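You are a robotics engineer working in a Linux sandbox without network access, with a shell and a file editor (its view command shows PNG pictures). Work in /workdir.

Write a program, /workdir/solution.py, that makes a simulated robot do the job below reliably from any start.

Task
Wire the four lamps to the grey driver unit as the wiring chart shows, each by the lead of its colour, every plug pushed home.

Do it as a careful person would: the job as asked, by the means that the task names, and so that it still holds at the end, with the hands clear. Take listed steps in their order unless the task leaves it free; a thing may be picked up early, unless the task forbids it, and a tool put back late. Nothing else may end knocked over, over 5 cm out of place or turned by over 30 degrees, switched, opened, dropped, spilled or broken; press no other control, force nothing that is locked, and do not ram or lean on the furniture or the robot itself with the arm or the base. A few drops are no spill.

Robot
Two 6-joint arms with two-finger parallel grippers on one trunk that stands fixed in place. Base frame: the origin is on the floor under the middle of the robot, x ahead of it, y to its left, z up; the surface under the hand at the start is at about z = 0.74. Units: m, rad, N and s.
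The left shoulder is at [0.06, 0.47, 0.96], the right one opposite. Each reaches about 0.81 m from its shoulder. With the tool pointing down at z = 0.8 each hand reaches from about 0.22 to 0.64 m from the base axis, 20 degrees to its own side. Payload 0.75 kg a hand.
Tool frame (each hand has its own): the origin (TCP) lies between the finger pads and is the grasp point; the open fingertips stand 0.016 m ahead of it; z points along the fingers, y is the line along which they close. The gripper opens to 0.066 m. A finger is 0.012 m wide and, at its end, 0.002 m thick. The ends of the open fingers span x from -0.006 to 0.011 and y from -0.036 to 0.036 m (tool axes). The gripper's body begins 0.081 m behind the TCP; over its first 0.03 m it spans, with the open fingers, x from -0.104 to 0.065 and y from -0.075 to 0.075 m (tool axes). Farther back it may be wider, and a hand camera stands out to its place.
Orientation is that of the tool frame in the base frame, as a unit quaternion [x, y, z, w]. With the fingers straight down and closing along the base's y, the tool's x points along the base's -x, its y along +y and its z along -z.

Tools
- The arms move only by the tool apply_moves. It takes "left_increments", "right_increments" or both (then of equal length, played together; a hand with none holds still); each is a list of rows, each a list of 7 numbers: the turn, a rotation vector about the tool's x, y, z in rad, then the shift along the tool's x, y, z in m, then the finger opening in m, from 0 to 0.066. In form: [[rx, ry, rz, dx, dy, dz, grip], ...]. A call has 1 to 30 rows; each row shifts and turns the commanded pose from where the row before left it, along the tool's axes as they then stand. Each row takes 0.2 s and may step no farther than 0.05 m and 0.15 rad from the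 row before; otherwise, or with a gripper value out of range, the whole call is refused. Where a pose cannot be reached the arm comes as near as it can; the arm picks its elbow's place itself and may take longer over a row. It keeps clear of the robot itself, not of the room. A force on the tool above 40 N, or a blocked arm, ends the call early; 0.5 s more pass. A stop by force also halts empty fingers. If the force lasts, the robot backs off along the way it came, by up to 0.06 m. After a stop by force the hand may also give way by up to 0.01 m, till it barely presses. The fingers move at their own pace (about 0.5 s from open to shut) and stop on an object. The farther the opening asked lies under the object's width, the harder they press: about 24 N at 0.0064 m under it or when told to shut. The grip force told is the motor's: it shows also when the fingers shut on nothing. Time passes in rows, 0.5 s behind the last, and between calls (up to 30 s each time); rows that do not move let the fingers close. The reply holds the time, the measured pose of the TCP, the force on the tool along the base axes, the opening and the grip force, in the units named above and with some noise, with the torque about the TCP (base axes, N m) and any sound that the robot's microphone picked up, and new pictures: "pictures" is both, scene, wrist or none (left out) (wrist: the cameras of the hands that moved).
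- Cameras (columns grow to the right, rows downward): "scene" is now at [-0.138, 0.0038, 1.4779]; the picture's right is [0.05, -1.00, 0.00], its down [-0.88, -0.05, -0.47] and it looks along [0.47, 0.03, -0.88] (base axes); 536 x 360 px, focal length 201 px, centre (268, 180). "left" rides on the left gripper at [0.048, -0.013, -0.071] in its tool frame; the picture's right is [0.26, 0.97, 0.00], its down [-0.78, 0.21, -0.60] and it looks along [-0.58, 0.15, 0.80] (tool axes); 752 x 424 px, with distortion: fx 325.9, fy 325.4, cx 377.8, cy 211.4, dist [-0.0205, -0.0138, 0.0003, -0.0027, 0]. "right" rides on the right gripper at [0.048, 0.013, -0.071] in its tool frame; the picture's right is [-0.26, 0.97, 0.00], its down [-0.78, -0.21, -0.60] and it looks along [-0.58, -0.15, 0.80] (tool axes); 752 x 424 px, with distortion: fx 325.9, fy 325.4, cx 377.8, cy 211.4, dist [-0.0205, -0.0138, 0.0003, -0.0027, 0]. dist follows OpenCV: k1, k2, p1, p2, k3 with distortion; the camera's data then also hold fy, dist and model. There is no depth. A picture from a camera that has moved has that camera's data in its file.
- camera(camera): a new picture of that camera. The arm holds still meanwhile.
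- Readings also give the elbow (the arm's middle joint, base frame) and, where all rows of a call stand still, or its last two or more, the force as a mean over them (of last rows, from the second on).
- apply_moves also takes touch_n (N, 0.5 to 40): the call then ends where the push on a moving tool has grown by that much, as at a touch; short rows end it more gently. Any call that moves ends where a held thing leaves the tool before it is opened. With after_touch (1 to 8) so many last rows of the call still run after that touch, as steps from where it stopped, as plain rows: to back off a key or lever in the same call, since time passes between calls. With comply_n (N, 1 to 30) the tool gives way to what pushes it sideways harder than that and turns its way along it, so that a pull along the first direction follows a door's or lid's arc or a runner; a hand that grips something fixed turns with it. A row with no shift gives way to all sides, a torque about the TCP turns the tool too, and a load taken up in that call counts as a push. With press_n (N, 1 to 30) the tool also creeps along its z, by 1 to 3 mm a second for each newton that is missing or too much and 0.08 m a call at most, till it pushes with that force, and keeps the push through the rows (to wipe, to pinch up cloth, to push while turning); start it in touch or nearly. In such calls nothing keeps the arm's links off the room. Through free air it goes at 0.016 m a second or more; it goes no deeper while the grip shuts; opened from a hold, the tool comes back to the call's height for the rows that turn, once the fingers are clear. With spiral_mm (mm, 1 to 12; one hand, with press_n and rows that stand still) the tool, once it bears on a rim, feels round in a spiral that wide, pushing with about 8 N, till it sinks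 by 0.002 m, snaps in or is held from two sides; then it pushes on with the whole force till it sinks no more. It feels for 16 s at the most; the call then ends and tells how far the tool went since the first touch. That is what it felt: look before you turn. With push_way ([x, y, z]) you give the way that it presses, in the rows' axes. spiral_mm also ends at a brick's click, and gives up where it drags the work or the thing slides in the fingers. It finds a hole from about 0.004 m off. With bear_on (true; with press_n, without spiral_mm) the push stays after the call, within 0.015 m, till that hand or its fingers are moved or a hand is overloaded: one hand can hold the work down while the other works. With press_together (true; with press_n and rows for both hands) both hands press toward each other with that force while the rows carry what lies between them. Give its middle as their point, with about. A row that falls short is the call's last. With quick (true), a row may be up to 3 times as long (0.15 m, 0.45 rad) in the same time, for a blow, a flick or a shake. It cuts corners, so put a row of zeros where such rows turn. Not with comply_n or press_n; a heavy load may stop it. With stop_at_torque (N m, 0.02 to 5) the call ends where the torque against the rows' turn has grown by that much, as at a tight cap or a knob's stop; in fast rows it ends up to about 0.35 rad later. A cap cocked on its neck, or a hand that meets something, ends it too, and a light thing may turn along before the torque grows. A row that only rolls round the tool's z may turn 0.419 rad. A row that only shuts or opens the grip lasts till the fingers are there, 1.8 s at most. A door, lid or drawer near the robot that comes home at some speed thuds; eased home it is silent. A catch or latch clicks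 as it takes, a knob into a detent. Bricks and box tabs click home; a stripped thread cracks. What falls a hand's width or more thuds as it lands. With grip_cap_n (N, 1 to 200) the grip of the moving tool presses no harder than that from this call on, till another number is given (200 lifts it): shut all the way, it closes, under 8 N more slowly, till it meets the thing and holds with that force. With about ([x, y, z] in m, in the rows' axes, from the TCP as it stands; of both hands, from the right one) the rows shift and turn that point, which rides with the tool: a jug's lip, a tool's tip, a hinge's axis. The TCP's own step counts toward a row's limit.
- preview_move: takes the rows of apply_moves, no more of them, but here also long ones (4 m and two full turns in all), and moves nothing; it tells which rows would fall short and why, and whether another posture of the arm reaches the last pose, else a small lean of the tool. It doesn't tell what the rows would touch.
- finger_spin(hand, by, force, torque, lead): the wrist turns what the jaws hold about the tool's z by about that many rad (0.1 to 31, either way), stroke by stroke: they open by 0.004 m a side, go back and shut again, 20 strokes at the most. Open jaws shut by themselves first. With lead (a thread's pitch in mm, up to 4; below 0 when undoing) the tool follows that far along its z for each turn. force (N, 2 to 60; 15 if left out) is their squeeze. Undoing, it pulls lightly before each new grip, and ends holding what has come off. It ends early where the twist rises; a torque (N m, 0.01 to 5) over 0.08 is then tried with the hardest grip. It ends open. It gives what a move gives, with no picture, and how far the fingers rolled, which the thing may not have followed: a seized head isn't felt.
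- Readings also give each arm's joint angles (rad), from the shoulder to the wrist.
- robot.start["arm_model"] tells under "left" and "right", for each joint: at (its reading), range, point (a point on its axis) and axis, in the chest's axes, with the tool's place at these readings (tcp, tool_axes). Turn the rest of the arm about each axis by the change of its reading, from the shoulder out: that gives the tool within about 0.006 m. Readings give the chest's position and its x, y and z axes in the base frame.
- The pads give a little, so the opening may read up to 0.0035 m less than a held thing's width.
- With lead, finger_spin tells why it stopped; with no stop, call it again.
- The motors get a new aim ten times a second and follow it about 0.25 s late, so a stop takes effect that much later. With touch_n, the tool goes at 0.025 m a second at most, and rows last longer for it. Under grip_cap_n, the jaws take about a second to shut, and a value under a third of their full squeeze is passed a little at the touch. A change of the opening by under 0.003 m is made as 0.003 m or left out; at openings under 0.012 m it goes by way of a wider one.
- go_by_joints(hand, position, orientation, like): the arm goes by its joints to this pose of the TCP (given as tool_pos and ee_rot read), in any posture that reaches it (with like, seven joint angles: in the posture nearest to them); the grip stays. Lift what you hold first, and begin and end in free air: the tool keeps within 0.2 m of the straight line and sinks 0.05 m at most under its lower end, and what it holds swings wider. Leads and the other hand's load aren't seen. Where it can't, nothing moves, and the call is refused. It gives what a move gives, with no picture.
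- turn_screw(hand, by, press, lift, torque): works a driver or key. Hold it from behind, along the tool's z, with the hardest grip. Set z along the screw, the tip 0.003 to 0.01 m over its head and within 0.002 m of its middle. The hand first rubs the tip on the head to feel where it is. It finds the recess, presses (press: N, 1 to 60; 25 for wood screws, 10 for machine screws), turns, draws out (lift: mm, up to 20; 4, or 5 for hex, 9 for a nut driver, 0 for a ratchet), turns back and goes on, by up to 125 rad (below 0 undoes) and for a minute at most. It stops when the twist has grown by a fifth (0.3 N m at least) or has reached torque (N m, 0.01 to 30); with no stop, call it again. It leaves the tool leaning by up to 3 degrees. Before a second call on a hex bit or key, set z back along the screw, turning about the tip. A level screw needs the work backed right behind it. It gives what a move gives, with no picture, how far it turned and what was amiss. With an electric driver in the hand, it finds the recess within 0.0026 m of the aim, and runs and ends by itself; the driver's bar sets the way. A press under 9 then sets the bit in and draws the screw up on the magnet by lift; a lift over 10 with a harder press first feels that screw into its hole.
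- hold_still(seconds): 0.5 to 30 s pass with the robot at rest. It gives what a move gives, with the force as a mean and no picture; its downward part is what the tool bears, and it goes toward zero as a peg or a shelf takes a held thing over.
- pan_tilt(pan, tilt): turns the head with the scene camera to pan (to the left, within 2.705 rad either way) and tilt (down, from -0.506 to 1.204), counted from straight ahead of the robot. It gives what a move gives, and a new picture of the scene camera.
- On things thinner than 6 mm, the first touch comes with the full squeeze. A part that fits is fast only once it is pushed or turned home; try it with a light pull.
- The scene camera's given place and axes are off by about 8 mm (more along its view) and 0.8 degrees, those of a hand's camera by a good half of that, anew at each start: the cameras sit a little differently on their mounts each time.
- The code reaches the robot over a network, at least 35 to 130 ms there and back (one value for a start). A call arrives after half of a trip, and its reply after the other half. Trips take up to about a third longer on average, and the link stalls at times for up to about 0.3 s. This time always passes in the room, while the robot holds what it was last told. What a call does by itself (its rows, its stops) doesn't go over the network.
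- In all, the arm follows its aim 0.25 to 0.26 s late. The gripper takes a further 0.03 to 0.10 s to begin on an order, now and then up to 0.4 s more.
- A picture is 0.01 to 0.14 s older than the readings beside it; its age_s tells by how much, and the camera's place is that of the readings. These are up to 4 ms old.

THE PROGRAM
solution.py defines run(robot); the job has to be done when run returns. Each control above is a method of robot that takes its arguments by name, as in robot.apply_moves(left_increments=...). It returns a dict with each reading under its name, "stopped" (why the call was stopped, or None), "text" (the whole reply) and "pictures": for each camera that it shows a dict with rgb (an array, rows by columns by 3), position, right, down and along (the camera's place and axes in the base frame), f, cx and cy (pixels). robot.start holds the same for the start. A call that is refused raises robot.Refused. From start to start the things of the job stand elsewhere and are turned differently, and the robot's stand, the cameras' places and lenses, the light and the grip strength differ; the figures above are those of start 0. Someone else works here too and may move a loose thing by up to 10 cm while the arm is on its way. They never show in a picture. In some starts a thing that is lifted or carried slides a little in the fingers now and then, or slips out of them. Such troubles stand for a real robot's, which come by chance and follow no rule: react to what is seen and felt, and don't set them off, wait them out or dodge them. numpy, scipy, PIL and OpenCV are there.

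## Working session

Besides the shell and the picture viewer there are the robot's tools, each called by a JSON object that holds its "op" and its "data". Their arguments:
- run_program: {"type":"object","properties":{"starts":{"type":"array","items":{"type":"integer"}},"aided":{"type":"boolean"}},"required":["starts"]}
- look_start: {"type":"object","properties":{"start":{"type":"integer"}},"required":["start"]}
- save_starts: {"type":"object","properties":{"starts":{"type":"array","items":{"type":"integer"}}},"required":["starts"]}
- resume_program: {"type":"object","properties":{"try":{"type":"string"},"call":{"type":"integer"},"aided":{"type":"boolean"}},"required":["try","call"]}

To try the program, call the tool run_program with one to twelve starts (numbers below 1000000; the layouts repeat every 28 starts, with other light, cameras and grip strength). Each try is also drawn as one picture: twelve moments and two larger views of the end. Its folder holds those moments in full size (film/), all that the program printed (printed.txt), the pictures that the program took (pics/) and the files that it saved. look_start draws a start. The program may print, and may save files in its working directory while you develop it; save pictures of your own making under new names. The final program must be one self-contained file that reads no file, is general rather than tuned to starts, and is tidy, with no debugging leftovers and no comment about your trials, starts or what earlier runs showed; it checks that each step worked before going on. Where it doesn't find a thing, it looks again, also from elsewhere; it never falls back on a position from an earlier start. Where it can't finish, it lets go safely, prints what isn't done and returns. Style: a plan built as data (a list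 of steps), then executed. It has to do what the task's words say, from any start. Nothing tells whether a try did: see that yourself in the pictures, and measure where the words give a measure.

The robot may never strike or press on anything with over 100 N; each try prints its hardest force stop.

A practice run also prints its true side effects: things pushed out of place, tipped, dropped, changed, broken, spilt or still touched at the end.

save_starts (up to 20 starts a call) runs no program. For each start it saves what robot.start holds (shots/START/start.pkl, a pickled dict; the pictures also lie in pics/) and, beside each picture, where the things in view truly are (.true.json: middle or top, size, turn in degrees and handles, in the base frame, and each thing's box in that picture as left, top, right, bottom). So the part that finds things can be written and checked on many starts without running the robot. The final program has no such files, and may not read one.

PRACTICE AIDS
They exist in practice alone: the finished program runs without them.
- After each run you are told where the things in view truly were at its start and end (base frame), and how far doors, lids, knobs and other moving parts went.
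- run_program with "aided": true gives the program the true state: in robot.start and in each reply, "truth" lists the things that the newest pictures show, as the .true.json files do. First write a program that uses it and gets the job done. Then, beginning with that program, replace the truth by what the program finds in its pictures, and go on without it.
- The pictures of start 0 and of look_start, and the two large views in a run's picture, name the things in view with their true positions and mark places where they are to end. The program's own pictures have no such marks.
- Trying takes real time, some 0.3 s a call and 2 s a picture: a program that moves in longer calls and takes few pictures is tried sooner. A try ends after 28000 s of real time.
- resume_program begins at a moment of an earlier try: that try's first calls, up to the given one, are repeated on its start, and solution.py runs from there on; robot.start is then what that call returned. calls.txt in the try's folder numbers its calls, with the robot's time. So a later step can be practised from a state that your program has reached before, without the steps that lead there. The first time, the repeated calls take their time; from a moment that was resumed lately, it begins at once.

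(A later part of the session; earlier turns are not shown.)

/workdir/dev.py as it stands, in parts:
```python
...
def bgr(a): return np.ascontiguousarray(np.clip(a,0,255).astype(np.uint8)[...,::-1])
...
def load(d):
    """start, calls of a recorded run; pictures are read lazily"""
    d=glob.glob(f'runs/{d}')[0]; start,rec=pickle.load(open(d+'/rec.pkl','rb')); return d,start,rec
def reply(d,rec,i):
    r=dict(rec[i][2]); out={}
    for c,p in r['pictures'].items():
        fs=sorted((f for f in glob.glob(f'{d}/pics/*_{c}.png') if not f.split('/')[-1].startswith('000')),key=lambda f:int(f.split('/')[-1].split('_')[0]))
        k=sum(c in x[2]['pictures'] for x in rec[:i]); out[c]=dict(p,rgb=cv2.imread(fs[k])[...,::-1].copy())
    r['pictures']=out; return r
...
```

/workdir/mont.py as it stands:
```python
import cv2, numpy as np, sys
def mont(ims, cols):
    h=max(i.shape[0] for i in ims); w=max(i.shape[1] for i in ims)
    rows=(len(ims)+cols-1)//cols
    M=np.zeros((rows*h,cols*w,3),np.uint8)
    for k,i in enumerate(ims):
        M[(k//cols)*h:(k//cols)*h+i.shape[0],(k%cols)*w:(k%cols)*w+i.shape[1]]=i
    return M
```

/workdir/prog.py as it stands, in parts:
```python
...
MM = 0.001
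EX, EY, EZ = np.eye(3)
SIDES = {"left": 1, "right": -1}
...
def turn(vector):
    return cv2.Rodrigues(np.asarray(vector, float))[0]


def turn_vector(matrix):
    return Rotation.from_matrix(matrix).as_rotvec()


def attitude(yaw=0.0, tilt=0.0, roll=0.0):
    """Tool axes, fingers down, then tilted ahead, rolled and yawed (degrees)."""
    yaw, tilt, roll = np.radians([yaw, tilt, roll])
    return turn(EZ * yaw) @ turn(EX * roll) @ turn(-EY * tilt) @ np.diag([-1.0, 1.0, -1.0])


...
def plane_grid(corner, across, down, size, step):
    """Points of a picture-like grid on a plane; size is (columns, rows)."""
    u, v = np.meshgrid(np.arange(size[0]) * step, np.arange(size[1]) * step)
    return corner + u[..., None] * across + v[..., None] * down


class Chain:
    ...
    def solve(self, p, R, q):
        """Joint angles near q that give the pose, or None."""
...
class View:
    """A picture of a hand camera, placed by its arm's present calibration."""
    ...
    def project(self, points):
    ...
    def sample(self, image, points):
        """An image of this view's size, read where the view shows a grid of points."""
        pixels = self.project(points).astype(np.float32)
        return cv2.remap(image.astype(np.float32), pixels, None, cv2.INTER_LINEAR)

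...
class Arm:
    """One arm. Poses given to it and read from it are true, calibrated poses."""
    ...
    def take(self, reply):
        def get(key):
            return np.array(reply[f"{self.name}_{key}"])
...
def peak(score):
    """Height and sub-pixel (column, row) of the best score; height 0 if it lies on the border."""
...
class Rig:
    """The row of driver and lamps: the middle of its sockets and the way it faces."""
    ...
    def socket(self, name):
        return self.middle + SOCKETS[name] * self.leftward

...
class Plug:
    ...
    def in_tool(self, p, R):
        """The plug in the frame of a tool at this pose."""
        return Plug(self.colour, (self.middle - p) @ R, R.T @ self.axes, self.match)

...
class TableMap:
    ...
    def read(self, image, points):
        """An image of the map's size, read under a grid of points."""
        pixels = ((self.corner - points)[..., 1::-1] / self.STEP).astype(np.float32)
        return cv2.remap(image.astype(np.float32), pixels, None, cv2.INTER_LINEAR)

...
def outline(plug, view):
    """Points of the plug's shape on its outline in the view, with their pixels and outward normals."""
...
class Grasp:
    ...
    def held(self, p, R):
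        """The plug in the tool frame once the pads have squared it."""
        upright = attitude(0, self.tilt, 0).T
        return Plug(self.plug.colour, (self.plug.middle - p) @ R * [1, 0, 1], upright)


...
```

```bash
cd /workdir; for s in 0 21; do echo == $s; grep -E "CAL|MOVE|FAILED|SEAT|PUSHED|calls" runs/017_start$s/out.txt | cut -c1-170 | head -42; tail -1 runs/017_start$s/out.txt; done
```

```text
== 0
[27] CAL left 13 47 [0.5046 0.0416 0.779  0.0121] [ 0.   0.3  0.3 -2.   0.3 -1.4  0.2  0.2  0.1] [-0.0053  0.0006  0.0023]
[54] CAL right 13 41 [0.5025 0.0388 0.7803 0.0079] [ 0.  -0.1  0.2  1.2 -1.1  1.5  0.5 -0.7  0.1] [ 0.0026  0.0011 -0.0034]
[65] MOVE blue [ 0.3272 -0.0692  0.7439] -90 left tilt 30 roll 0 twist 0 along 0.0 open 0.027 -> C [0.4876 0.0207 0.7803] [0. 0. 0.] cost 0.216 0.216
[218] FAILED the pin does not find its hole
[230] MOVE blue [0.4731 0.0217 0.7461] -12 left tilt 30 roll 0 twist 0 along 0.0 open 0.027 -> C [0.4876 0.0207 0.7803] [0. 0. 0.] cost 0.234 0.234
[380] FAILED the pin does not find its hole
[392] MOVE green [0.3709 0.1585 0.745 ] 88 left tilt 30 roll 0 twist 0 along -0.005 open 0.027 -> D [ 0.4879 -0.0153  0.7803] [0. 0. 0.] cost 0.517 0.517
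[528] FAILED the left hand cannot reach [ 0.454 -0.015  0.795]
[540] MOVE red [0.3044 0.1118 0.7459] 83 left tilt 30 roll 0 twist 0 along 0.0 open 0.027 -> 2 [0.4864 0.1687 0.7803] [0. 0. 0.] cost 0.146 0.146
[668] PUSHED heard: snap [11.1  0.8 -1.1] [1.2 1.3 0.3] [ 2.8 -4.4  4.2]
[672] SEAT 2 0.975 [ 0.0102 -0.8292 -0.2632]
[683] MOVE green [ 0.4751 -0.0025  0.7448] 8 right tilt 30 roll 0 twist 0 along 0.0 open 0.027 -> D [ 0.4879 -0.0153  0.7803] [0. 0. 0.] cost 0.34 0.34
[838] FAILED the pin does not find its hole
[851] MOVE blue [0.3204 0.2132 0.7473] 100 left tilt 30 roll 0 twist 0 along 0.0 open 0.027 -> 1 [0.4859 0.2387 0.7803] [0. 0. 0.] cost 0.749 0.749
[888] PUSHED heard: snap [11.1 -0.2 -0.3] [ 3.6  3.  -0.8] [-5.9  0.8  8.8]
[892] SEAT 1 0.994 [-0.1456 -0.7333 -0.2692]
[903] MOVE blue [ 0.4293 -0.085   0.7449] -70 left tilt 30 roll 0 twist 0 along 0.0 open 0.027 -> C [0.4876 0.0207 0.7803] [0. 0. 0.] cost 0.648 0.648
[1057] FAILED the pin does not find its hole
[1069] MOVE red [ 0.2603 -0.1055  0.7454] -108 left tilt 30 roll 0 twist 0 along -0.005 open 0.027 -> A [0.487  0.0927 0.7803] [0. 0. 0.] cost 0.566 0.566
[1225] FAILED the pin does not find its hole
[1237] MOVE red [0.4784 0.0906 0.745 ] 16 left tilt 30 roll 0 twist 0 along 0.0 open 0.027 -> A [0.487  0.0927 0.7803] [0. 0. 0.] cost 0.325 0.325
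[1394] FAILED the pin does not find its hole
[1406] MOVE yellow [ 0.3918 -0.0782  0.745 ] -101 left tilt 30 roll 0 twist 0 along 0.0 open 0.027 -> B [0.4873 0.0567 0.7803] [0. 0. 0.] cost 0.234 0.834
[1566] FAILED the pin does not find its hole
[1578] MOVE green [ 0.3603 -0.2596  0.745 ] -62 right tilt 30 roll 0 twist 0 along 0.0 open 0.027 -> 4 [ 0.4891 -0.1613  0.7803] [0. 0. 0.] cost 0.997 0.997
[1733] FAILED the pin does not find its hole
[1746] MOVE green [ 0.4666 -0.1837  0.745 ] -20 right tilt 30 roll 0 twist 0 along 0.0 open 0.027 -> 4 [ 0.4891 -0.1613  0.7803] [0. 0. 0.] cost 1.045 1.045
[1798] PUSHED heard: snap [ 9.8  0.1 -0.4] [ 4.5 -2.1  2.1] [-3.8  0.4  7.6]
[1802] SEAT 4 0.986 [ 0.4048  0.1323 -0.2081]
[1814] MOVE red [0.468  0.0939 0.7449] 14 left tilt 30 roll 0 twist 0 along -0.009 open 0.027 -> A [0.487  0.0927 0.7803] [0. 0. 0.] cost 1.716 1.716
[1856] PUSHED heard: snap [10.8 -0.5 -0.8] [1.7 2.4 2.2] [ 2.1 -5.4  3.1]
[1860] SEAT A 0.987 [-0.8968 -0.7834  0.3264]
[1871] MOVE yellow [0.4639 0.297  0.7451] 79 left tilt 20 roll -24 twist 0 along 0.0 open 0.027 -> B [0.4873 0.0567 0.7803] [0. 0. 0.] cost 3.216 3.216
[2023] FAILED the pin does not find its hole
[2035] MOVE yellow [0.4613 0.069  0.745 ] -7 left tilt 30 roll 0 twist 0 along -0.009 open 0.021 -> B [0.4873 0.0567 0.7803] [0. 0. 0.] cost 2.096 2.696
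[2190] FAILED the pin does not find its hole
[2202] MOVE yellow [0.4689 0.0599 0.745 ] -18 left tilt 30 roll 0 twist 0 along 0.0 open 0.021 -> B [0.4873 0.0567 0.7803] [0. 0. 0.] cost 2.212 2.812
[2359] FAILED the pin does not find its hole
[2371] MOVE yellow [0.4446 0.0399 0.7452] 33 left tilt 30 roll 0 twist -15 along -0.005 open 0.027 -> B [0.4873 0.0567 0.7803] [0. 0. 0.] cost 3.361 3.361
[2373] FAILED the plug is not where it was seen
[2384] MOVE yellow [0.4695 0.0587 0.7449] -18 left tilt 30 roll 0 twist 0 along 0.0 open 0.021 -> B [0.4873 0.0567 0.7803] [0. 0. 0.] cost 3.766 4.366
[2541] FAILED the pin does not find its hole
[3115] calls 3115 real 8130 cpu 145 clock 3188.3
== 21
[27] CAL left 13 45 [ 0.4911 -0.0264  0.7796 -0.0181] [-0.1 -0.2  0.3  4.   0.1  0.7 -0.1 -0.4 -0.1] [-0.0011  0.001   0.0031]
[54] CAL right 13 44 [ 0.5024 -0.0155  0.7805  0.0033] [-0.6  0.3 -0.5  1.7  1.2 -1.7 -0.  -0.7 -0.1] [-0.0002 -0.0016  0.0017]
[65] MOVE green [ 0.3342 -0.1212  0.7462] -101 right tilt 30 roll 0 twist 0 along 0.0 open 0.027 -> 4 [ 0.4881 -0.2156  0.7805] [0. 0. 0.] cost 0.211 0.211
[97] PUSHED heard: snap [10.  -0.1 -0.1] [ 2.  -0.1 -1.8] [-4.7 -1.   8.2]
[101] SEAT 4 0.964 [-0.2562  0.3882 -0.3416]
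[113] MOVE red [0.3651 0.1987 0.7476] 92 left tilt 30 roll 0 twist 0 along 0.0 open 0.027 -> 2 [0.487  0.1144 0.7805] [0. 0. 0.] cost 0.428 0.428
[270] FAILED the pin does not find its hole
[282] MOVE yellow [ 0.3335 -0.253   0.7469] -100 right tilt 30 roll 0 twist 0 along 0.0 open 0.027 -> 3 [ 0.4879 -0.1456  0.7805] [0. 0. 0.] cost 0.475 0.475
[441] FAILED the pin does not find its hole
[454] MOVE red [0.4749 0.1242 0.7451] 29 left tilt 30 roll 0 twist 0 along 0.0 open 0.027 -> 2 [0.487  0.1144 0.7805] [0. 0. 0.] cost 0.479 0.479
[613] FAILED the pin does not find its hole
[625] MOVE yellow [0.4023 0.1223 0.7453] 81 left tilt 30 roll 0 twist 0 along 0.0 open 0.027 -> B [0.4874 0.0024 0.7805] [0. 0. 0.] cost 0.478 0.478
[780] FAILED the pin does not find its hole
[792] MOVE green [0.3646 0.0805 0.7446] 76 right tilt 30 roll 0 twist 0 along 0.0 open 0.027 -> D [ 0.4876 -0.0696  0.7805] [0. 0. 0.] cost 0.192 0.192
[954] FAILED the pin does not find its hole
[967] MOVE green [ 0.4679 -0.065   0.7485] 0 right tilt 30 roll 0 twist 0 along 0.0 open 0.027 -> D [ 0.4876 -0.0696  0.7805] [0. 0. 0.] cost 0.314 0.314
[1125] FAILED the pin does not find its hole
[1138] MOVE yellow [0.4701 0.0142 0.7482] 8 left tilt 30 roll 0 twist 0 along 0.0 open 0.027 -> B [0.4874 0.0024 0.7805] [0. 0. 0.] cost 0.46 0.46
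[1294] FAILED the pin does not find its hole
[1306] MOVE blue [0.2973 0.2519 0.7463] 78 left tilt 30 roll 0 twist 0 along 0.0 open 0.027 -> 1 [0.4868 0.1844 0.7805] [0. 0. 0.] cost 0.535 0.535
[1340] PUSHED heard: snap [10.3 -0.1 -0.4] [4.8 2.7 3.2] [-3.5 -1.2  6.7]
[1344] SEAT 1 0.992 [ 0.5049 -0.2795 -0.1612]
[1355] MOVE blue [ 0.2373 -0.0776  0.7488] -116 right tilt 30 roll 0 twist -15 along -0.005 open 0.027 -> C [ 0.4875 -0.0336  0.7805] [0. 0. 0.] cost 0.902 0.902
[1516] FAILED the pin does not find its hole
[1529] MOVE blue [ 0.4289 -0.032   0.7459] 104 right tilt 30 roll -12 twist 0 along 0.0 open 0.027 -> C [ 0.4875 -0.0336  0.7805] [0. 0. 0.] cost 0.795 0.795
[1688] FAILED the pin does not find its hole
[1701] MOVE yellow [ 0.4698 -0.179   0.7454] -9 right tilt 30 roll 0 twist 0 along 0.0 open 0.027 -> 3 [ 0.4879 -0.1456  0.7805] [0. 0. 0.] cost 0.968 0.968
[1735] PUSHED heard: snap [ 9.9  0.  -0.1] [ 2.4 -0.3 -1.9] [-2.4  0.8  7.2]
[1739] SEAT 3 0.981 [-0.1538  0.5889 -0.2824]
[1751] MOVE blue [ 0.4555 -0.0345  0.7473] 90 right tilt 20 roll -12 twist 0 along 0.0 open 0.027 -> C [ 0.4875 -0.0336  0.7805] [0. 0. 0.] cost 1.252 1.252
[1902] FAILED the pin does not find its hole
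[1915] MOVE red [ 0.451  -0.2042  0.7452] -40 right tilt 30 roll 0 twist 0 along 0.0 open 0.027 -> A [0.4873 0.0384 0.7805] [12.  0.  0.] cost 1.135 1.432
[2076] FAILED the pin does not find its hole
[2089] MOVE red [0.4586 0.1127 0.7452] 42 left tilt 30 roll 0 twist 0 along 0.0 open 0.027 -> 2 [0.487  0.1144 0.7805] [0. 0. 0.] cost 0.857 0.857
[2126] PUSHED heard: snap [11.   0.  -0.3] [4.4 3.2 4.3] [-2.8 -2.   6. ]
[2130] SEAT 2 0.975 [ 0.1989 -0.9317 -0.0552]
[2141] MOVE yellow [0.477  0.0389 0.7462] -53 left tilt 30 roll 12 twist 15 along -0.005 open 0.027 -> B [0.4874 0.0024 0.7805] [0. 0. 0.] cost 3.877 3.877
[2151] FAILED the fingers do not hold the plug alone
[2163] MOVE blue [ 0.4436 -0.0175  0.7476] 106 right tilt 30 roll -12 twist -15 along 0.0 open 0.027 -> C [ 0.4875 -0.0336  0.7805] [0. 0. 0.] cost 6.349 6.349
[2318] FAILED the pin does not find its hole
[2331] MOVE blue [ 0.4367 -0.0468  0.7459] 107 right tilt 20 roll -12 twist 0 along -0.009 open 0.027 -> C [ 0.4875 -0.0336  0.7805] [0. 0. 0.] cost 3.016 3.016
[2449] FAILED the right hand cannot reach [ 0.454 -0.033  0.794]
[3617] calls 3617 real 9104 cpu 158 clock 3484.3
```

```bash
cd /workdir && awk -F'[][]' '$2>=65 && $2<=135' runs/017_start0/out.txt | grep -v FITS | cut -c1-150
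```

```text
[65] MOVE blue [ 0.3272 -0.0692  0.7439] -90 left tilt 30 roll 0 twist 0 along 0.0 open 0.027 -> C [0.4876 0.0207 0.7803] [0. 0. 0.] cost 0.216 0.216
[67] HOVER 0.967 [-0.8 -2.3  0.2] -0.635
[69]   down 0.021 [ -1.7  -1.7 -22.3] [-3.1 -3.3 -0.7] [-5.8  8.4  4.2]
[70]   down 0.015 [ -0.4  -1.  -12.9] [-3.7 -4.2  1.5] [-6.5 10.2  3.4]
[71]   down 0.01 [  0.6   0.3 -10.5] [-3.1 -3.9  1. ] [-6.1 10.1  4.4]
[72]   down 0.005 [ 0.3  1.1 -7.6] [-2.9 -2.9 -1.5] [-4.   6.6  4.3]
[73]   down 0.002 [ 0.5  1.4 -3.5] [-2.4 -1.5 -1.4] [-3.6  5.1  3.6]
[74]   down 0.0 [1.  1.1 0.3] [-1.5 -0.4 -1.1] [-4.   6.4  3.8]
[75] GRIP 0.012
[77] HELD 0.925 0.012 [ 4.8  0.1 12.3] [ 0.2 -1.7 -1.1]
[81] HELD 0.957 0.012 [ 6.2 -0.1 11. ] [-0.2 -6.8 -1.4]
[81] ENTER 0 0 [16.4  1.1 -3.1] [-0.1 -4.8 -0.3]
[82]   near -0.011 [-10.7   0.   -0.1] [ 1.8  0.7 -0.2] [-8.6 12.4  2.5]
[83]   near -0.008 [-9.1 -0.5 -0.1] [ 2.9  1.1 -0.2] [-9.1 13.   2.9]
[84]   near -0.006 [-6.   0.6 -0.2] [2.9 0.4 0. ] [-9.3 12.4  1.7]
[85]   near -0.004 [-3.5 -0.1 -0.1] [2.5 0.5 0.2] [-9.9 12.6  2.6]
[86]   near -0.002 [-2.7  0.   0.5] [ 2.7  0.5 -0.3] [-10.   12.7   1.5]
[87]   press [-1.  -0.4  0.6] [ 0.3004  0.3598 -0.5719] [-9.7 13.2  2.3] 0.012 
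[88]   press [-0.1359 -0.5294  0.7518] [ 1.4  1.  -1.3] [-11.   14.4   4.1] 0.012 
[89]   press [-0.0477 -0.6188  0.702 ] [ 3.3  2.1 -1.6] [-13.7  15.9   6.4] 0.012 
[90]   press [ 0.0385 -0.5106  0.5516] [ 5.2  3.1 -1.7] [-12.6  11.6   6.5] 0.012 
[91]   press [ 0.1259 -0.5906  0.5359] [ 7.1  4.1 -1.8] [-15.1  15.8   6.1] 0.012 
[92]   press [ 0.3281 -0.6913  0.5292] [ 8.9  5.3 -1.9] [-12.2  10.3   7.2] 0.012 
[93] STUCK
[98] HELD 0.938 0.012 [ 6.3 -0.2 11. ] [-0.4 -6.8 -1.2]
[98] ENTER 0 0 [15.4  3.7 -8.6] [0.6009 0.0912 0.2193]
[99]   near -0.011 [-10.5  -1.7   5.3] [ 2.7  1.2 -1.3] [-6.8  7.9  2.5]
[100]   near -0.008 [-7.6  0.1 -0.1] [ 2.3  1.1 -1.2] [-7.2  8.8  1.8]
[101]   near -0.006 [-7.3 -0.4 -1.2] [3.6 1.3 0. ] [-11.1  14.    1.9]
[102]   near -0.004 [-3.4  0.2 -0.2] [3.1 1.2 0.3] [-11.1  12.9   2.6]
[103]   near -0.002 [-2.3  0.5 -0.5] [2.8 0.7 0.7] [-11.7  14.1   2. ]
[104]   press [-0.9629  0.0557  0.6238] [ 0.7042 -0.1183 -0.6441] [-11.1  13.3   1.3] 0.012 
[105]   press [-0.3 -0.5  1.2] [ 2.   0.4 -1.9] [-13.   15.2   3.2] 0.012 
[106]   press [-0.1 -0.5  1. ] [ 3.8  1.5 -2.5] [-14.4  14.7   4.5] 0.012 
[107]   press [ 0.0818 -0.647   0.8638] [ 5.6  2.7 -3. ] [-15.4  16.3   7. ] 0.012 
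[108]   press [ 0.2798 -0.985   0.5598] [ 7.4  4.1 -3.1] [-17.1  17.7   7.8] 0.012 
[109]   press [ 0.4632 -0.9299  0.5156] [ 9.2  5.6 -3.2] [-18.4  19.4   6.8] 0.012 
[110] STUCK
[115] HELD 0.913 0.012 [ 6.2 -0.1 11.1] [-0.3 -6.8 -1.1]
[115] ENTER 0 1.5 [19.2 -2.6  6.9] [1.9 1.2 0.4]
[116]   near -0.011 [-11.3  -5.   13.6] [ 4.6 -0.1  4.4] [-6.7  8.8 -0.8]
[117]   near -0.008 [-4.5 -5.1  9.9] [ 1.   4.6 -5.4] [-0.1 -0.7  2.9]
[118]   near -0.006 [-7.7  1.6 -7. ] [2.6 2.9 1.5] [ 5.4 -9.  -0.8]
[119]   near -0.004 [-4.9  3.5 -2.4] [ 3.5 -0.4  3.9] [-8.7  9.5  0.6]
[120]   near -0.002 [-1.4 -0.3  4.6] [ 2.5 -0.  -0.6] [-11.   13.5   0.9]
[121]   press [-0.2847 -0.5813 -0.0244] [ 0.7974  0.6348 -0.0387] [-9.4  9.9  0.5] 0.012 
[122]   press [-0.0891 -0.5238 -0.3291] [2.6 1.6 0.7] [-11.8  15.2   3.3] 0.012 
[123]   press [ 0.2814 -0.3913 -0.2939] [4.2 2.5 1.4] [-13.2  14.6   1.5] 0.012 
[124]   press [ 0.7644 -0.3341 -0.3396] [5.7 3.4 2.2] [-13.4  15.4   1.6] 0.012 
[125]   press [ 1.2 -0.3 -0.5] [7.2 4.1 3.1] [-14.1  15.1   1.6] 0.012 
[126]   press [ 1.3 -0.3 -0.6] [9.1 4.9 4.1] [-13.4  14.1   1.4] 0.012 
[127] STUCK
[132] HELD 0.939 0.012 [ 6.2 -0.2 10.9] [-0.1 -6.2 -1. ]
[132] ENTER 0 -1.5 [18.9 -1.9  2.4] [2.  1.6 0.5]
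[133]   near -0.011 [-12.2  -4.7  12.2] [4.9 0.2 5.1] [-6.5  8.4  0.4]
[134]   near -0.008 [-4.7 -4.6 11. ] [ 1.6  4.4 -5.8] [ 1.6 -1.6  3.4]
[135]   near -0.006 [-5.7 -0.1 -1.2] [ 1.2  4.3 -4.7] [ 2.1 -2.8  2.8]
```

```bash
cd /workdir && cat >> dev.py <<'E'
def trace(name,lo,hi):
    d,start,rec=load(name); rb=types.SimpleNamespace(start=start); A={h:Arm(rb,h) for h in SIDES}
    for i,(n,kw,r) in enumerate(rec[:hi]):
        for h,a in A.items():
            rows=kw.get(h+'_increments')
            if not rows: continue
            p,R=a.command
            for row in rows: p=p+R@np.array(row[3:6]); R=R@turn(row[:3])
            a.command=p,R; a.take(r)
            if i+1>=lo: print(i+1,h[0],len(rows),r['clock'],'cmd',(p*1e3).round(1),'lag',(a.lag*1e3).round(1),'rot',np.degrees(turn_vector(R@a.read[1].T)).round(1),'dq',np.degrees(a.chain.solve(p,R,a.q)-a.q).round(1),'F',a.force,a.opening,r['stopped'] or '',[l for l in r['text'].split('\n') if l.startswith('heard') or 'reach' in l] or '')
            if r['stopped'] or 'out of reach' in r['text']: a.command=a.read
def session(name):
    """arms with their final calibration, rig, a view getter, kept things"""
    d,start,rec=load(name); rb=types.SimpleNamespace(start=start); A={h:Arm(rb,h) for h in SIDES}
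    kept=pickle.load(open(d+'/kept.pkl','rb')); n,E=[k for k in kept if k[1]=='cal'][-1][2]
    for h in A: A[h].errors,A[h].table_colour=E[h]
    def view(k):
        r=reply(d,rec,k-1); h=list(r['pictures'])[0]; A[h].take(r); return View(A[h],r['pictures'][h])
    return A,Rig(n),view,[(k,t,Plug(*x) if t!='cal' and isinstance(x,tuple) and len(x)==4 else x) for k,t,x in kept]
E
python -c "
from dev import *
trace('017_start0',92,119)"
```

```text
92 l 1 187.5 cmd [489.5  24.2 790.3] lag [11.6  5.8 -2.2] rot [-0.6 -0.5  0.4] dq [-1.2  0.4 -0.1 -0.2 -1.2 -0.3] F [-12.2  10.3   7.2] 0.012  
93 l 1 188.3 cmd [489.5  24.2 790.3] lag [11.6  5.8 -2.2] rot [-0.5 -0.5  0.4] dq [-1.2  0.5 -0.3 -0.3 -1.  -0.3] F [-11.7   8.6   6.9] 0.012  
94 l 1 189.2 cmd [480.6  18.9 792.2] lag [ 2.8  0.6 -0.4] rot [-0.4 -0.5  0.1] dq [-0.2 -0.   0.3 -0.5 -0.8  0.5] F [-5.7  8.1  5.3] 0.012  
95 l 1 190.0 cmd [468.6  18.8 792.2] lag [-1.9 -2.4  8. ] rot [-0.8 -0.7 -0.2] dq [ 0.3 -1.3  1.1 -0.4 -0.7  0.6] F [  9.3 -10.5  -2.8] 0.012  
96 l 2 191.1 cmd [458.3  18.3 794.2] lag [ 2.7 -4.  12.5] rot [-1.4 -0.6 -0. ] dq [-0.1 -1.2 -0.1  0.4 -0.3 -0.2] F [-2.9  4.9 -2.6] 0.012  
97 l 1 191.9 cmd [466.2  14.1 806.7] lag [ 3.8 -0.2  4.5] rot [-0.8 -0.2  0.2] dq [-0.4 -0.3 -0.2  0.4 -0.3 -0.2] F [-9.2 10.7  1.2] 0.012  
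98 l 1 192.8 cmd [466.2  14.1 806.7] lag [ 3.3 -0.3  4. ] rot [-0.8 -0.2  0.1] dq [-0.3 -0.3 -0.1  0.3 -0.4 -0.2] F [-8.6 10.7  1.4] 0.012  
99 l 1 193.7 cmd [470.6  17.7 798.1] lag [ 2.7  1.2 -1.3] rot [-0.4  0.1  0. ] dq [-0.4  0.   0.2  0.3 -0.6 -0.3] F [-6.8  7.9  2.5] 0.012  
100 l 1 194.6 cmd [473.1  19.4 792.8] lag [ 2.3  1.1 -1.2] rot [-0.4 -0.   0. ] dq [-0.3 -0.   0.3  0.2 -0.7 -0.1] F [-7.2  8.8  1.8] 0.012  
101 l 1 195.4 cmd [474.7  19.2 792.9] lag [3.6 1.3 0. ] rot [-0.5 -0.   0.3] dq [-0.4  0.  -0.1  0.2 -0.4 -0.1] F [-11.1  14.    1.9] 0.012  
102 l 1 196.2 cmd [478.1  19.6 794.2] lag [3.1 1.2 0.3] rot [-0.5 -0.   0.1] dq [-0.4 -0.1  0.2  0.3 -0.6 -0.1] F [-11.1  12.9   2.6] 0.012  
103 l 1 197.1 cmd [479.   19.4 794.4] lag [2.8 0.7 0.7] rot [-0.5 -0.   0.1] dq [-0.4 -0.1  0.1  0.3 -0.5 -0.1] F [-11.7  14.1   2. ] 0.012  
104 l 1 197.9 cmd [481.   18.9 794.9] lag [3.5 0.6 0.1] rot [-0.5 -0.   0.3] dq [-0.4  0.2 -0.4  0.3 -0.2 -0.1] F [-11.1  13.3   1.3] 0.012  
105 l 1 198.8 cmd [483.   18.8 794.2] lag [ 4.8  1.1 -1.2] rot [-0.6 -0.2  0.3] dq [-0.5  0.3 -0.3  0.2 -0.6 -0.1] F [-13.   15.2   3.2] 0.012  
106 l 1 199.6 cmd [485.   19.8 793.5] lag [ 6.6  2.2 -1.8] rot [-0.7 -0.3  0.2] dq [-0.7  0.3 -0.1  0.1 -1.  -0.2] F [-14.4  14.7   4.5] 0.012  
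107 l 1 200.4 cmd [487.   20.8 793. ] lag [ 8.4  3.3 -2.2] rot [-0.7 -0.4  0.3] dq [-0.9  0.3 -0.1  0.  -1.1 -0.2] F [-15.4  16.3   7. ] 0.012  
108 l 1 201.3 cmd [489.   22.  792.6] lag [10.2  4.8 -2.3] rot [-0.7 -0.4  0.5] dq [-1.1  0.3 -0.1  0.1 -1.2 -0.3] F [-17.1  17.7   7.8] 0.012  
109 l 1 202.1 cmd [491.   23.5 792.5] lag [12.   6.3 -2.4] rot [-0.8 -0.5  0.4] dq [-1.3  0.2  0.2  0.  -1.6 -0.4] F [-18.4  19.4   6.8] 0.012  
110 l 1 202.9 cmd [491.   23.5 792.5] lag [12.   6.3 -2.4] rot [-0.8 -0.5  0.4] dq [-1.3  0.2  0.2  0.  -1.6 -0.4] F [-19.1  17.6   7.5] 0.012  
111 l 1 203.8 cmd [481.8  17.9 795.6] lag [2.9 0.8 0.6] rot [-0.6 -0.5  0.1] dq [-0.3 -0.4  0.8 -0.2 -1.2  0.3] F [-7.7  8.1  4.1] 0.012  
112 l 1 204.6 cmd [469.8  17.8 795.6] lag [-1.2 -2.8 10.6] rot [-1.1 -0.7 -0.1] dq [ 0.2 -1.6  1.2 -0.1 -0.7  0.5] F [ 10.2 -13.3  -3.3] 0.012  
113 l 2 205.7 cmd [458.4  18.3 794.1] lag [-0.3 -2.5 12.6] rot [-1.1 -0.8 -0.1] dq [ 0.2 -1.8  1.2 -0.2 -0.8  0.5] F [ 11.2 -14.1  -4.5] 0.012  
114 l 1 206.5 cmd [463.3  15.4 807. ] lag [ 4.  -5.  18.1] rot [-1.8 -1.2 -0.2] dq [-0.1 -1.8  0.1  0.  -0.6 -0.1] F [ 0.2 -0.2 -5.3] 0.012  
115 l 1 207.3 cmd [463.3  15.4 807. ] lag [ 4.  -4.9 17.8] rot [-1.7 -1.2 -0.2] dq [-0.1 -1.7  0.  -0.  -0.5 -0.1] F [-0.6  0.1 -5.6] 0.012  
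116 l 1 208.2 cmd [471.5  12.8 813.9] lag [ 4.6 -0.1  4.4] rot [-0.8 -0.5  0.1] dq [-0.4 -0.4  0.   0.1 -0.7 -0.1] F [-6.7  8.8 -0.8] 0.012  
117 l 1 209.1 cmd [474.8  17.7 800.3] lag [ 1.   4.6 -5.4] rot [0.2 0.  0. ] dq [-0.3 -0.2  1.5 -0.3 -1.1  0.2] F [-0.1 -0.7  2.9] 0.012  
118 l 1 209.9 cmd [473.3  22.8 790.4] lag [2.6 2.9 1.5] rot [-0.3 -0.4  0.4] dq [-0.3 -0.6  0.9 -0.3 -0.8  0.5] F [ 5.4 -9.  -0.8] 0.012  
119 l 1 210.8 cmd [477.   21.2 797.4] lag [ 3.5 -0.4  3.9] rot [-0.7 -0.5  0.1] dq [-0.3 -0.4  0.1 -0.  -0.6  0. ] F [-8.7  9.5  0.6] 0.012  
```

```bash
cd /workdir && cat > t16.py <<'E'
from dev import *
def moves(name):
    out=[]
    for l in open(glob.glob('runs/'+name)[0]+'/out.txt'):
        if not l.startswith('['): continue
        k=int(l[1:l.index(']')])
        if ' MOVE ' in l: out.append(dict(k=k,socket=l.split('->')[1].split()[0],line=l,enters=[],ok=False))
        elif ' ENTER ' in l: out[-1]['enters'].append((k,float(l.split()[2]),float(l.split()[3])))
        elif ' PUSHED ' in l: out[-1]['ok']=True
    return out
def zoom(v,centre,half=(0.03,0.024),size=(375,300),gain=1.3):
    u=v.project(centre); s=326*half[0]/np.linalg.norm(centre-v.position); k=s/(size[0]/2); o=u+[s,s*size[1]/size[0]]
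    im=cv2.warpAffine(bgr(v.rgb*gain),np.array([[-k,0,o[0]],[0,-k,o[1]]]),size,flags=cv2.INTER_CUBIC|cv2.WARP_INVERSE_MAP)
    return im,lambda p:tuple(np.round((o-p)/k).astype(int).tolist())
if __name__=='__main__':
    ims=[]
    for name,ks in (('017_start0',(0,3,5,7)),('017_start21',(0,1,2,4))):
        A,rig,view,kept=session(name); M=moves(name)
        for m in [M[k] for k in ks]:
            k=m['enters'][0][0]; v=view(k); plug=[x for kk,t,x in kept if kk==k and t=='held'][0]; h=rig.socket(m['socket'])
            im,P=zoom(v,h-0.012*EZ)
            for p in outline(plug,v)[1]: cv2.circle(im,P(p),0,(255,255,255),-1)
            for a in np.linspace(0,6.28,12): cv2.circle(im,P(v.project(h+0.00325*(np.cos(a)*rig.leftward+np.sin(a)*EZ))),0,(0,255,0),-1)
            cv2.drawMarker(im,P(v.project(plug.tip)),(255,0,255),0,7); cv2.putText(im,f"{k} {m['socket']} {m['ok']} {len(m['enters'])}",(3,15),0,0.5,(0,255,255),1); ims.append(im)
    cv2.imwrite('v/a.png',mont(ims,4))
E
python t16.py
```

```text
(no output)
```

View /workdir/v/a.png

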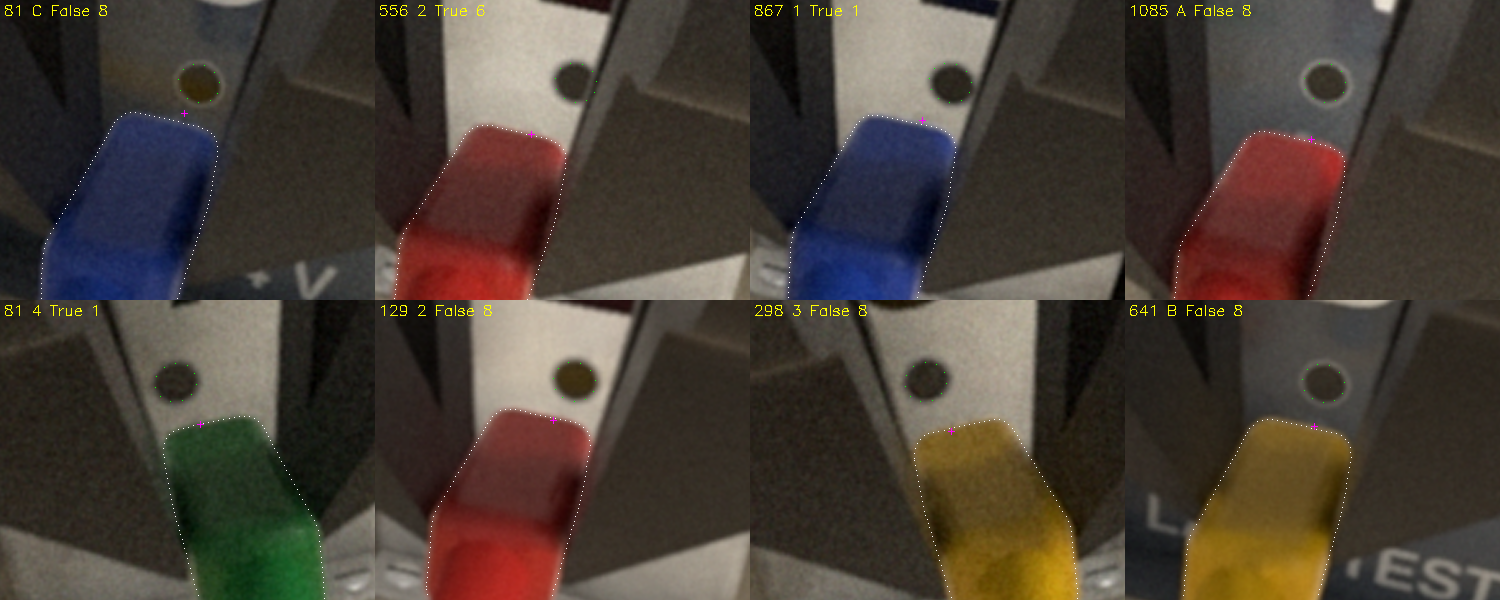

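```bash
cd /workdir && cat > t17.py <<'E'
from t16 import *
import re
def nums(s): return np.array([float(x) for x in re.findall(r'-?\d+\.?\d*(?:e-?\d+)?',s)])
def find_hole(v,rig,s):
    step=0.2*MM; n=25; r=np.hypot(*np.mgrid[-n:n+1,-n:n+1])*0.2
    t=np.clip(r-3.25+.5,0,1) if s.isdigit() else np.exp(-((r-3.55)/0.55)**2)+0.15*np.clip(r-3.25+.5,0,1)
    b=12; size=(2*(n+b)+1,)*2; g=plane_grid(rig.socket(s)+(n+b)*step*(rig.leftward+EZ),-rig.leftward,-EZ,size,step)
    im=v.sample(v.rgb,g).mean(2); sc,at=peak(cv2.matchTemplate(im.astype(np.float32),t.astype(np.float32),cv2.TM_CCOEFF_NORMED,mask=(r<4.8).astype(np.float32)))
    return sc,-(at-b)*0.2
R=[]
for name in ('017_start0','017_start21'):
    A,rig,view,kept=session(name); K={(k,t):x for k,t,x in kept}
    cur=None
    for l in open(f'runs/{name}/out.txt'):
        if not l.startswith('['): continue
        k=int(l[1:l.index(']')]); w=l.split()
        if w[1]=='MOVE': s=l.split('->')[1].split()[0]; arm='left' if ' left ' in l else 'right'; col=w[2]
        if w[1]=='ENTER':
            v=view(k); sc,off=find_hole(v,rig,s); held=K[k,'held'].in_tool(v.tcp,v.tool)
            cur=dict(name=name,k=k,s=s,arm=arm,col=col,aim=np.array([float(w[2]),float(w[3])]),sc=sc,off=off,ang=nums(l.split('] [')[-1]),path=[],ok=False,held=held,home=None,pitch=np.degrees(turn_vector(attitude(0,30)@held.axes))[1]); R.append(cur)
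        if w[1]=='press': cur['path'].append(nums(l[l.index('press'):])[:6])
        if w[1]=='PUSHED': cur['ok']=True; cur['home']=nums(l[l.index('PUSHED'):])[:3]
pickle.dump(R,open('R.pkl','wb'))
im=np.full((500,1000,3),255,np.uint8)
for j,arm in enumerate(SIDES):
    P=lambda u:(int(250+500*j-u[0]*60),int(250-u[1]*60))
    for r in (1,2,3): cv2.circle(im,P((0,0)),60*r,(200,200,200),1)
    for r in R:
        if r['arm']!=arm or not r['path']: continue
        p=np.array(r['path']); c=p[np.argmax(p[:,0]>-0.6)]; u=c[1:3]+r['aim']-r['off']
        cv2.circle(im,P(u),5 if r['ok'] else 3,(0,160,0) if r['ok'] else ((0,0,255) if r['s'].isdigit() else (255,0,0)),-1)
        if r['ok']: print(r['name'],r['k'],r['s'],arm,r['col'],'contact',u,'home',r['home'][1:]+r['aim']-r['off'],'off',r['off'],round(r['sc'],2),'ang',r['ang'],'pitch',r['pitch'].round(1))
cv2.imwrite('v/a.png',im)
print(len(R),np.percentile([r['sc'] for r in R],[1,10,50]))
E
python t17.py
```

```text
017_start0 649 2 left red contact [-1.863  0.254] home [-1.023 -1.162] off [0.323 0.062] 0.88 ang [0.861 0.766 0.029] pitch -4.2
017_start0 867 1 left blue contact [0.471 0.722] home [-0.029 -0.078] off [-0.171 -0.222] 0.87 ang [-1.2 -2.9  0.4] pitch -4.1
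017_start0 1830 A left red contact [-0.481  0.144] home [-0.581 -0.756] off [ 0.081 -0.044] 0.82 ang [-0.289 -0.183  0.01 ] pitch -1.3
017_start21 1322 1 left blue contact [-0.242  0.797] home [-0.142 -0.603] off [0.042 0.203] 0.98 ang [-0.213  0.715 -0.01 ] pitch -2.9
017_start21 2105 2 left red contact [-0.165  0.975] home [ 0.135 -0.425] off [-0.135  0.125] 0.97 ang [-0.412 -0.26  -0.419] pitch -2.3
017_start0 1780 4 right green contact [0.157 0.301] home [ 0.459 -0.431] off [-0.359  0.031] 0.81 ang [-0.401  0.923 -0.01 ] pitch -3.9
017_start21 81 4 right green contact [-0.07 -0.09] home [-0.176 -0.138] off [0.076 0.038] 0.96 ang [ 0.675 -0.958 -0.002] pitch -2.8
017_start21 1717 3 right yellow contact [ 0.003 -0.239] home [ 0.156 -0.165] off [-0.156  0.065] 0.97 ang [ 0.214  0.045 -0.246] pitch 0.4
017_start21 3237 D right green contact [-0.242 -0.868] home [ 0.324 -2.015] off [-0.124  0.415] 0.77 ang [ 0.335 -0.95  -0.219] pitch -1.9
293 [0.    0.561 0.8  ]
```

View /workdir/v/a.png

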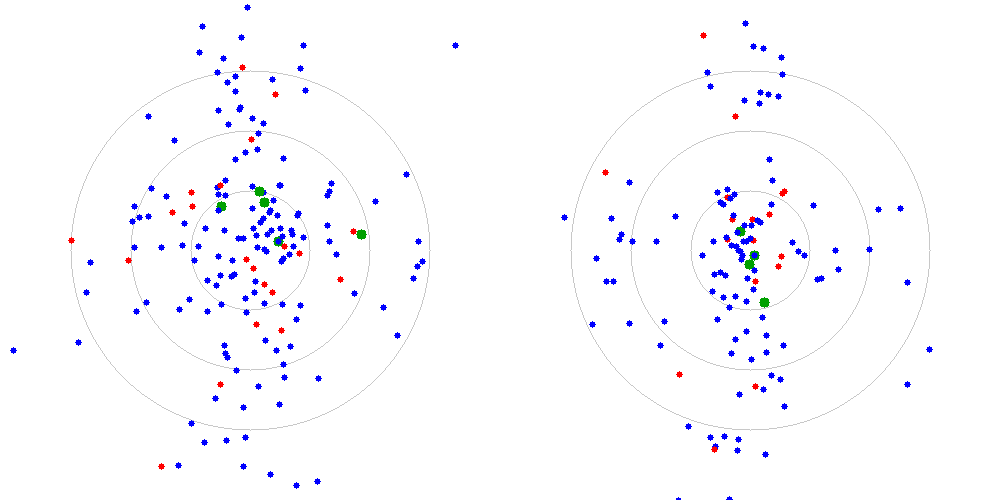

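```bash
cd /workdir && cat > t18.py <<'E'
import pickle,numpy as np
from dev import *
R=pickle.load(open('R.pkl','rb'))
np.set_printoptions(precision=1)
def show(r):
    p=np.array(r['path']); c=p[np.argmax(p[:,0]>-0.6)]; u=c[1:3]+r['aim']-r['off']
    print(r['name'][4:],r['k'],r['s'],r['arm'][0],'u',u,'ang',r['ang'],'depth/lag',' '.join(f"{a:.1f}/{b:.0f}" for a,b in p[:16,[0,3]]))
for r in R:
    if r['ok']: show(r)
print()
n=0
for r in R:
    if not r['ok'] and r['path']:
        p=np.array(r['path']); c=p[np.argmax(p[:,0]>-0.6)]; u=c[1:3]+r['aim']-r['off']
        if np.linalg.norm(u)<0.5 and r['sc']>0.7: show(r)
E
python t18.py
```

```text
start0 649 2 l u [-1.9  0.3] ang [0.9 0.8 0. ] depth/lag 0.0/-1 1.7/-0 2.2/1 3.5/2 3.9/4 4.2/5 5.2/6 6.0/7 6.6/9 6.9/10 6.9/12 6.9/14 7.0/16
start0 867 1 l u [0.5 0.7] ang [-1.2 -2.9  0.4] depth/lag -1.0/1 1.1/1 1.9/2 2.7/3 3.2/5 3.6/6 3.9/8 5.2/8 5.6/10 6.0/12 6.4/13 6.6/15 6.8/17 7.0/18 11.0/16
start0 1780 4 r u [0.2 0.3] ang [-0.4  0.9 -0. ] depth/lag -1.5/-0 0.1/0 0.5/2 0.7/4 2.8/4 2.9/6 3.0/7 4.9/8 5.1/9 5.1/11 5.6/13 9.3/11
start0 1830 A l u [-0.5  0.1] ang [-0.3 -0.2  0. ] depth/lag -1.0/-0 1.2/-0 1.7/1 2.4/2 2.5/4 3.4/5 3.9/7 4.1/8 4.2/10 5.9/11 6.2/12 6.2/14 6.3/16 6.6/18 6.8/20 6.9/21
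start21 81 4 r u [-0.1 -0.1] ang [ 0.7 -1.  -0. ] depth/lag -0.9/1 -0.1/2 -0.1/4 2.0/3 2.8/4 3.0/6 4.1/7 4.4/9 5.2/10 9.1/8
start21 1322 1 l u [-0.2  0.8] ang [-0.2  0.7 -0. ] depth/lag -0.4/-1 0.6/0 1.0/2 1.4/3 2.6/4 3.1/6 3.3/7 5.3/7 5.8/9 6.0/10 7.6/11 10.1/10
start21 1717 3 r u [ 0.  -0.2] ang [ 0.2  0.  -0.2] depth/lag -0.8/0 0.2/1 0.2/3 1.8/4 2.9/4 3.1/6 3.2/8 4.7/8 5.1/10 5.6/11 5.8/13 9.7/11
start21 2105 2 l u [-0.2  1. ] ang [-0.4 -0.3 -0.4] depth/lag -0.1/-0 1.4/0 1.4/2 1.6/4 3.3/4 3.8/6 4.0/7 4.1/9 4.3/11 5.9/11 6.1/13 6.2/15 6.6/16 7.1/18 10.6/16
start21 3237 D r u [-0.2 -0.9] ang [ 0.3 -1.  -0.2] depth/lag -1.3/0 0.6/0 2.1/1 2.4/2 3.1/4 3.9/5 4.7/6 4.8/8 4.8/10 4.9/11 5.0/13 6.5/14 6.8/15 7.0/17 7.1/19 7.3/21

start0 408 D l u [0.2 0.2] ang [ 0.8 -1.   1.3] depth/lag -1.8/1 -0.1/2 0.6/3 0.8/5 1.0/6 2.1/7 2.5/9
start0 444 D l u [-0.4  0.3] ang [1.5 1.1 0.8] depth/lag -1.8/-1 -1.8/1 0.1/1 0.4/3 0.4/5 0.6/7 0.8/8
start0 699 D r u [0.3 0.1] ang [-0.   0.3  0.1] depth/lag -0.4/0 0.2/2 0.3/4 0.5/5 2.4/5 2.9/7 3.1/9
start0 717 D r u [ 0.1 -0.1] ang [-1.6  0.7 -0. ] depth/lag -1.0/-0 -0.7/2 0.7/2 1.1/4 1.7/5 2.3/6 2.9/8 3.1/10
start0 919 C l u [ 0.3 -0.4] ang [-0.9 -0.6 -0.1] depth/lag -0.1/-0 -0.1/2 -0.1/4 1.0/4 1.7/6 1.9/8 2.6/9
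start0 1253 A l u [-0.2  0. ] ang [0.4 0.1 0.1] depth/lag -0.6/-0 0.8/1 1.1/2 1.2/4 2.4/5 3.5/6 3.6/8 3.7/10
start0 1648 4 r u [0.4 0.2] ang [-0.3  1.3 -0.4] depth/lag -3.7/2 -1.7/2 0.2/2 0.6/4 0.5/6 0.9/7 1.4/9
start0 2106 B l u [-0.1  0.4] ang [1.3 0.8 0.7] depth/lag -2.4/1 -1.8/2 0.3/2 0.6/4 0.7/6 1.0/7 1.0/9
start0 2877 C l u [-0.1  0. ] ang [ 0.9 -5.2 -0.7] depth/lag -1.8/1 -0.3/1 0.1/3 0.3/5 0.3/6 1.0/8 1.3/10
start0 2989 C l u [-0.2  0.5] ang [ 0.3 -0.2  0.2] depth/lag -0.3/-0 -0.0/1 0.2/3 0.6/5 1.1/6 1.5/8 1.5/10
start21 298 3 r u [-0.1  0.2] ang [ 0.3  0.1 -0.9] depth/lag -1.5/1 0.1/1 1.0/2 1.7/4 2.4/5 3.1/6 3.2/8 3.3/10
start21 470 2 l u [ 0.1 -0.2] ang [-0.8  0.4 -0.1] depth/lag -1.0/-0 1.1/-0 1.4/2 2.6/2 3.0/4 3.4/5 3.5/7 3.5/9
start21 489 2 l u [-0.1 -0.3] ang [ 0.6  1.3 -0.2] depth/lag -1.3/0 0.9/0 1.2/2 1.8/3 2.0/5 2.6/6 3.6/7 3.7/9
start21 659 B l u [-0.3 -0. ] ang [ 1.4  0.8 -0.3] depth/lag -3.0/0 -1.1/0 0.5/1 0.4/3 0.5/4 0.7/6 0.9/8
start21 808 D r u [ 0.2 -0. ] ang [ 0.3  0.3 -0. ] depth/lag -0.7/-0 0.7/1 0.7/2 0.8/4 1.1/6 1.6/7 1.9/9
start21 826 D r u [0.1 0.1] ang [-1.1  0.5 -1.2] depth/lag -2.7/2 -0.3/2 1.0/2 1.9/3 2.3/5 3.0/6 3.3/8 3.5/9
start21 1373 C r u [ 0.  -0.5] ang [-0.5 -2.3  0.8] depth/lag -0.9/0 -0.4/2 0.1/3 0.3/5 1.4/6 2.0/7 2.1/9
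start21 1582 C r u [-0.1 -0.1] ang [-2.3  0.9 -0.4] depth/lag -2.7/0 -0.8/0 0.1/1 0.2/3 0.7/4 1.5/6 1.7/7 2.0/9
start21 1601 C r u [ 0.1 -0.2] ang [-1.3  1.  -0. ] depth/lag -3.3/2 -2.1/2 0.1/2 0.4/4 0.5/6 0.6/8 0.9/9
start21 2025 A r u [-0.2  0.5] ang [10.   0.9 -0.6] depth/lag -2.3/-0 -0.9/0 0.7/1 0.9/3 1.4/4 1.8/6 1.8/8 1.9/10
start21 2491 C r u [0.1 0.4] ang [1.  0.5 0.1] depth/lag -1.7/0 0.1/1 0.4/2 0.5/4 0.5/6 0.7/8 0.9/10
start21 2803 C r u [-0.1 -0.3] ang [-1.3  0.4 -0.3] depth/lag -2.5/0 -0.9/0 0.2/1 0.7/3 1.2/4 1.9/6 2.0/7 2.9/8
start21 3052 D r u [0.2 0.3] ang [ 0.1 -1.1  0. ] depth/lag -1.2/-0 0.2/0 0.6/2 0.7/4 1.0/5 1.2/7 2.0/8
start21 3088 D r u [-0.   0.2] ang [-0.6 -0.9 -0.4] depth/lag -1.1/0 1.1/0 1.7/2 1.9/3 2.1/5 2.5/7 2.7/8
start21 3476 B l u [0.1 0.2] ang [-0.3 -0.7  0.1] depth/lag -0.0/1 1.4/1 1.4/3 1.4/5 1.3/7 1.4/9
```

```bash
cd /workdir && cat > t18.py <<'E'
import pickle,numpy as np
from dev import *
R=pickle.load(open('R.pkl','rb'))
im=np.full((560,1120,3),255,np.uint8)
for j,arm in enumerate(SIDES):
    P=lambda u:(int(280+560*j-u[0]*70),int(280-u[1]*70))
    for r in (1,2,3): cv2.circle(im,P((0,0)),70*r,(200,200,200),1)
    for r in R:
        if r['arm']!=arm or not r['path']: continue
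        p=np.array(r['path']); c=p[np.argmax(p[:,0]>-0.6)]; u=c[1:3]+r['aim']-(r['off'] if r['sc']>0.65 else 0)
        i=np.argmax(p[:,3]>7.9) if (p[:,3]>7.9).any() else -1; d=p[i,0]
        col=cv2.applyColorMap(np.uint8([[np.clip(d/4.5*255,0,255)]]),cv2.COLORMAP_JET)[0,0].tolist()
        cv2.circle(im,P(u),6,col,-1)
cv2.imwrite('v/a.png',im)
E
python t18.py
```

```text
(no output)
```

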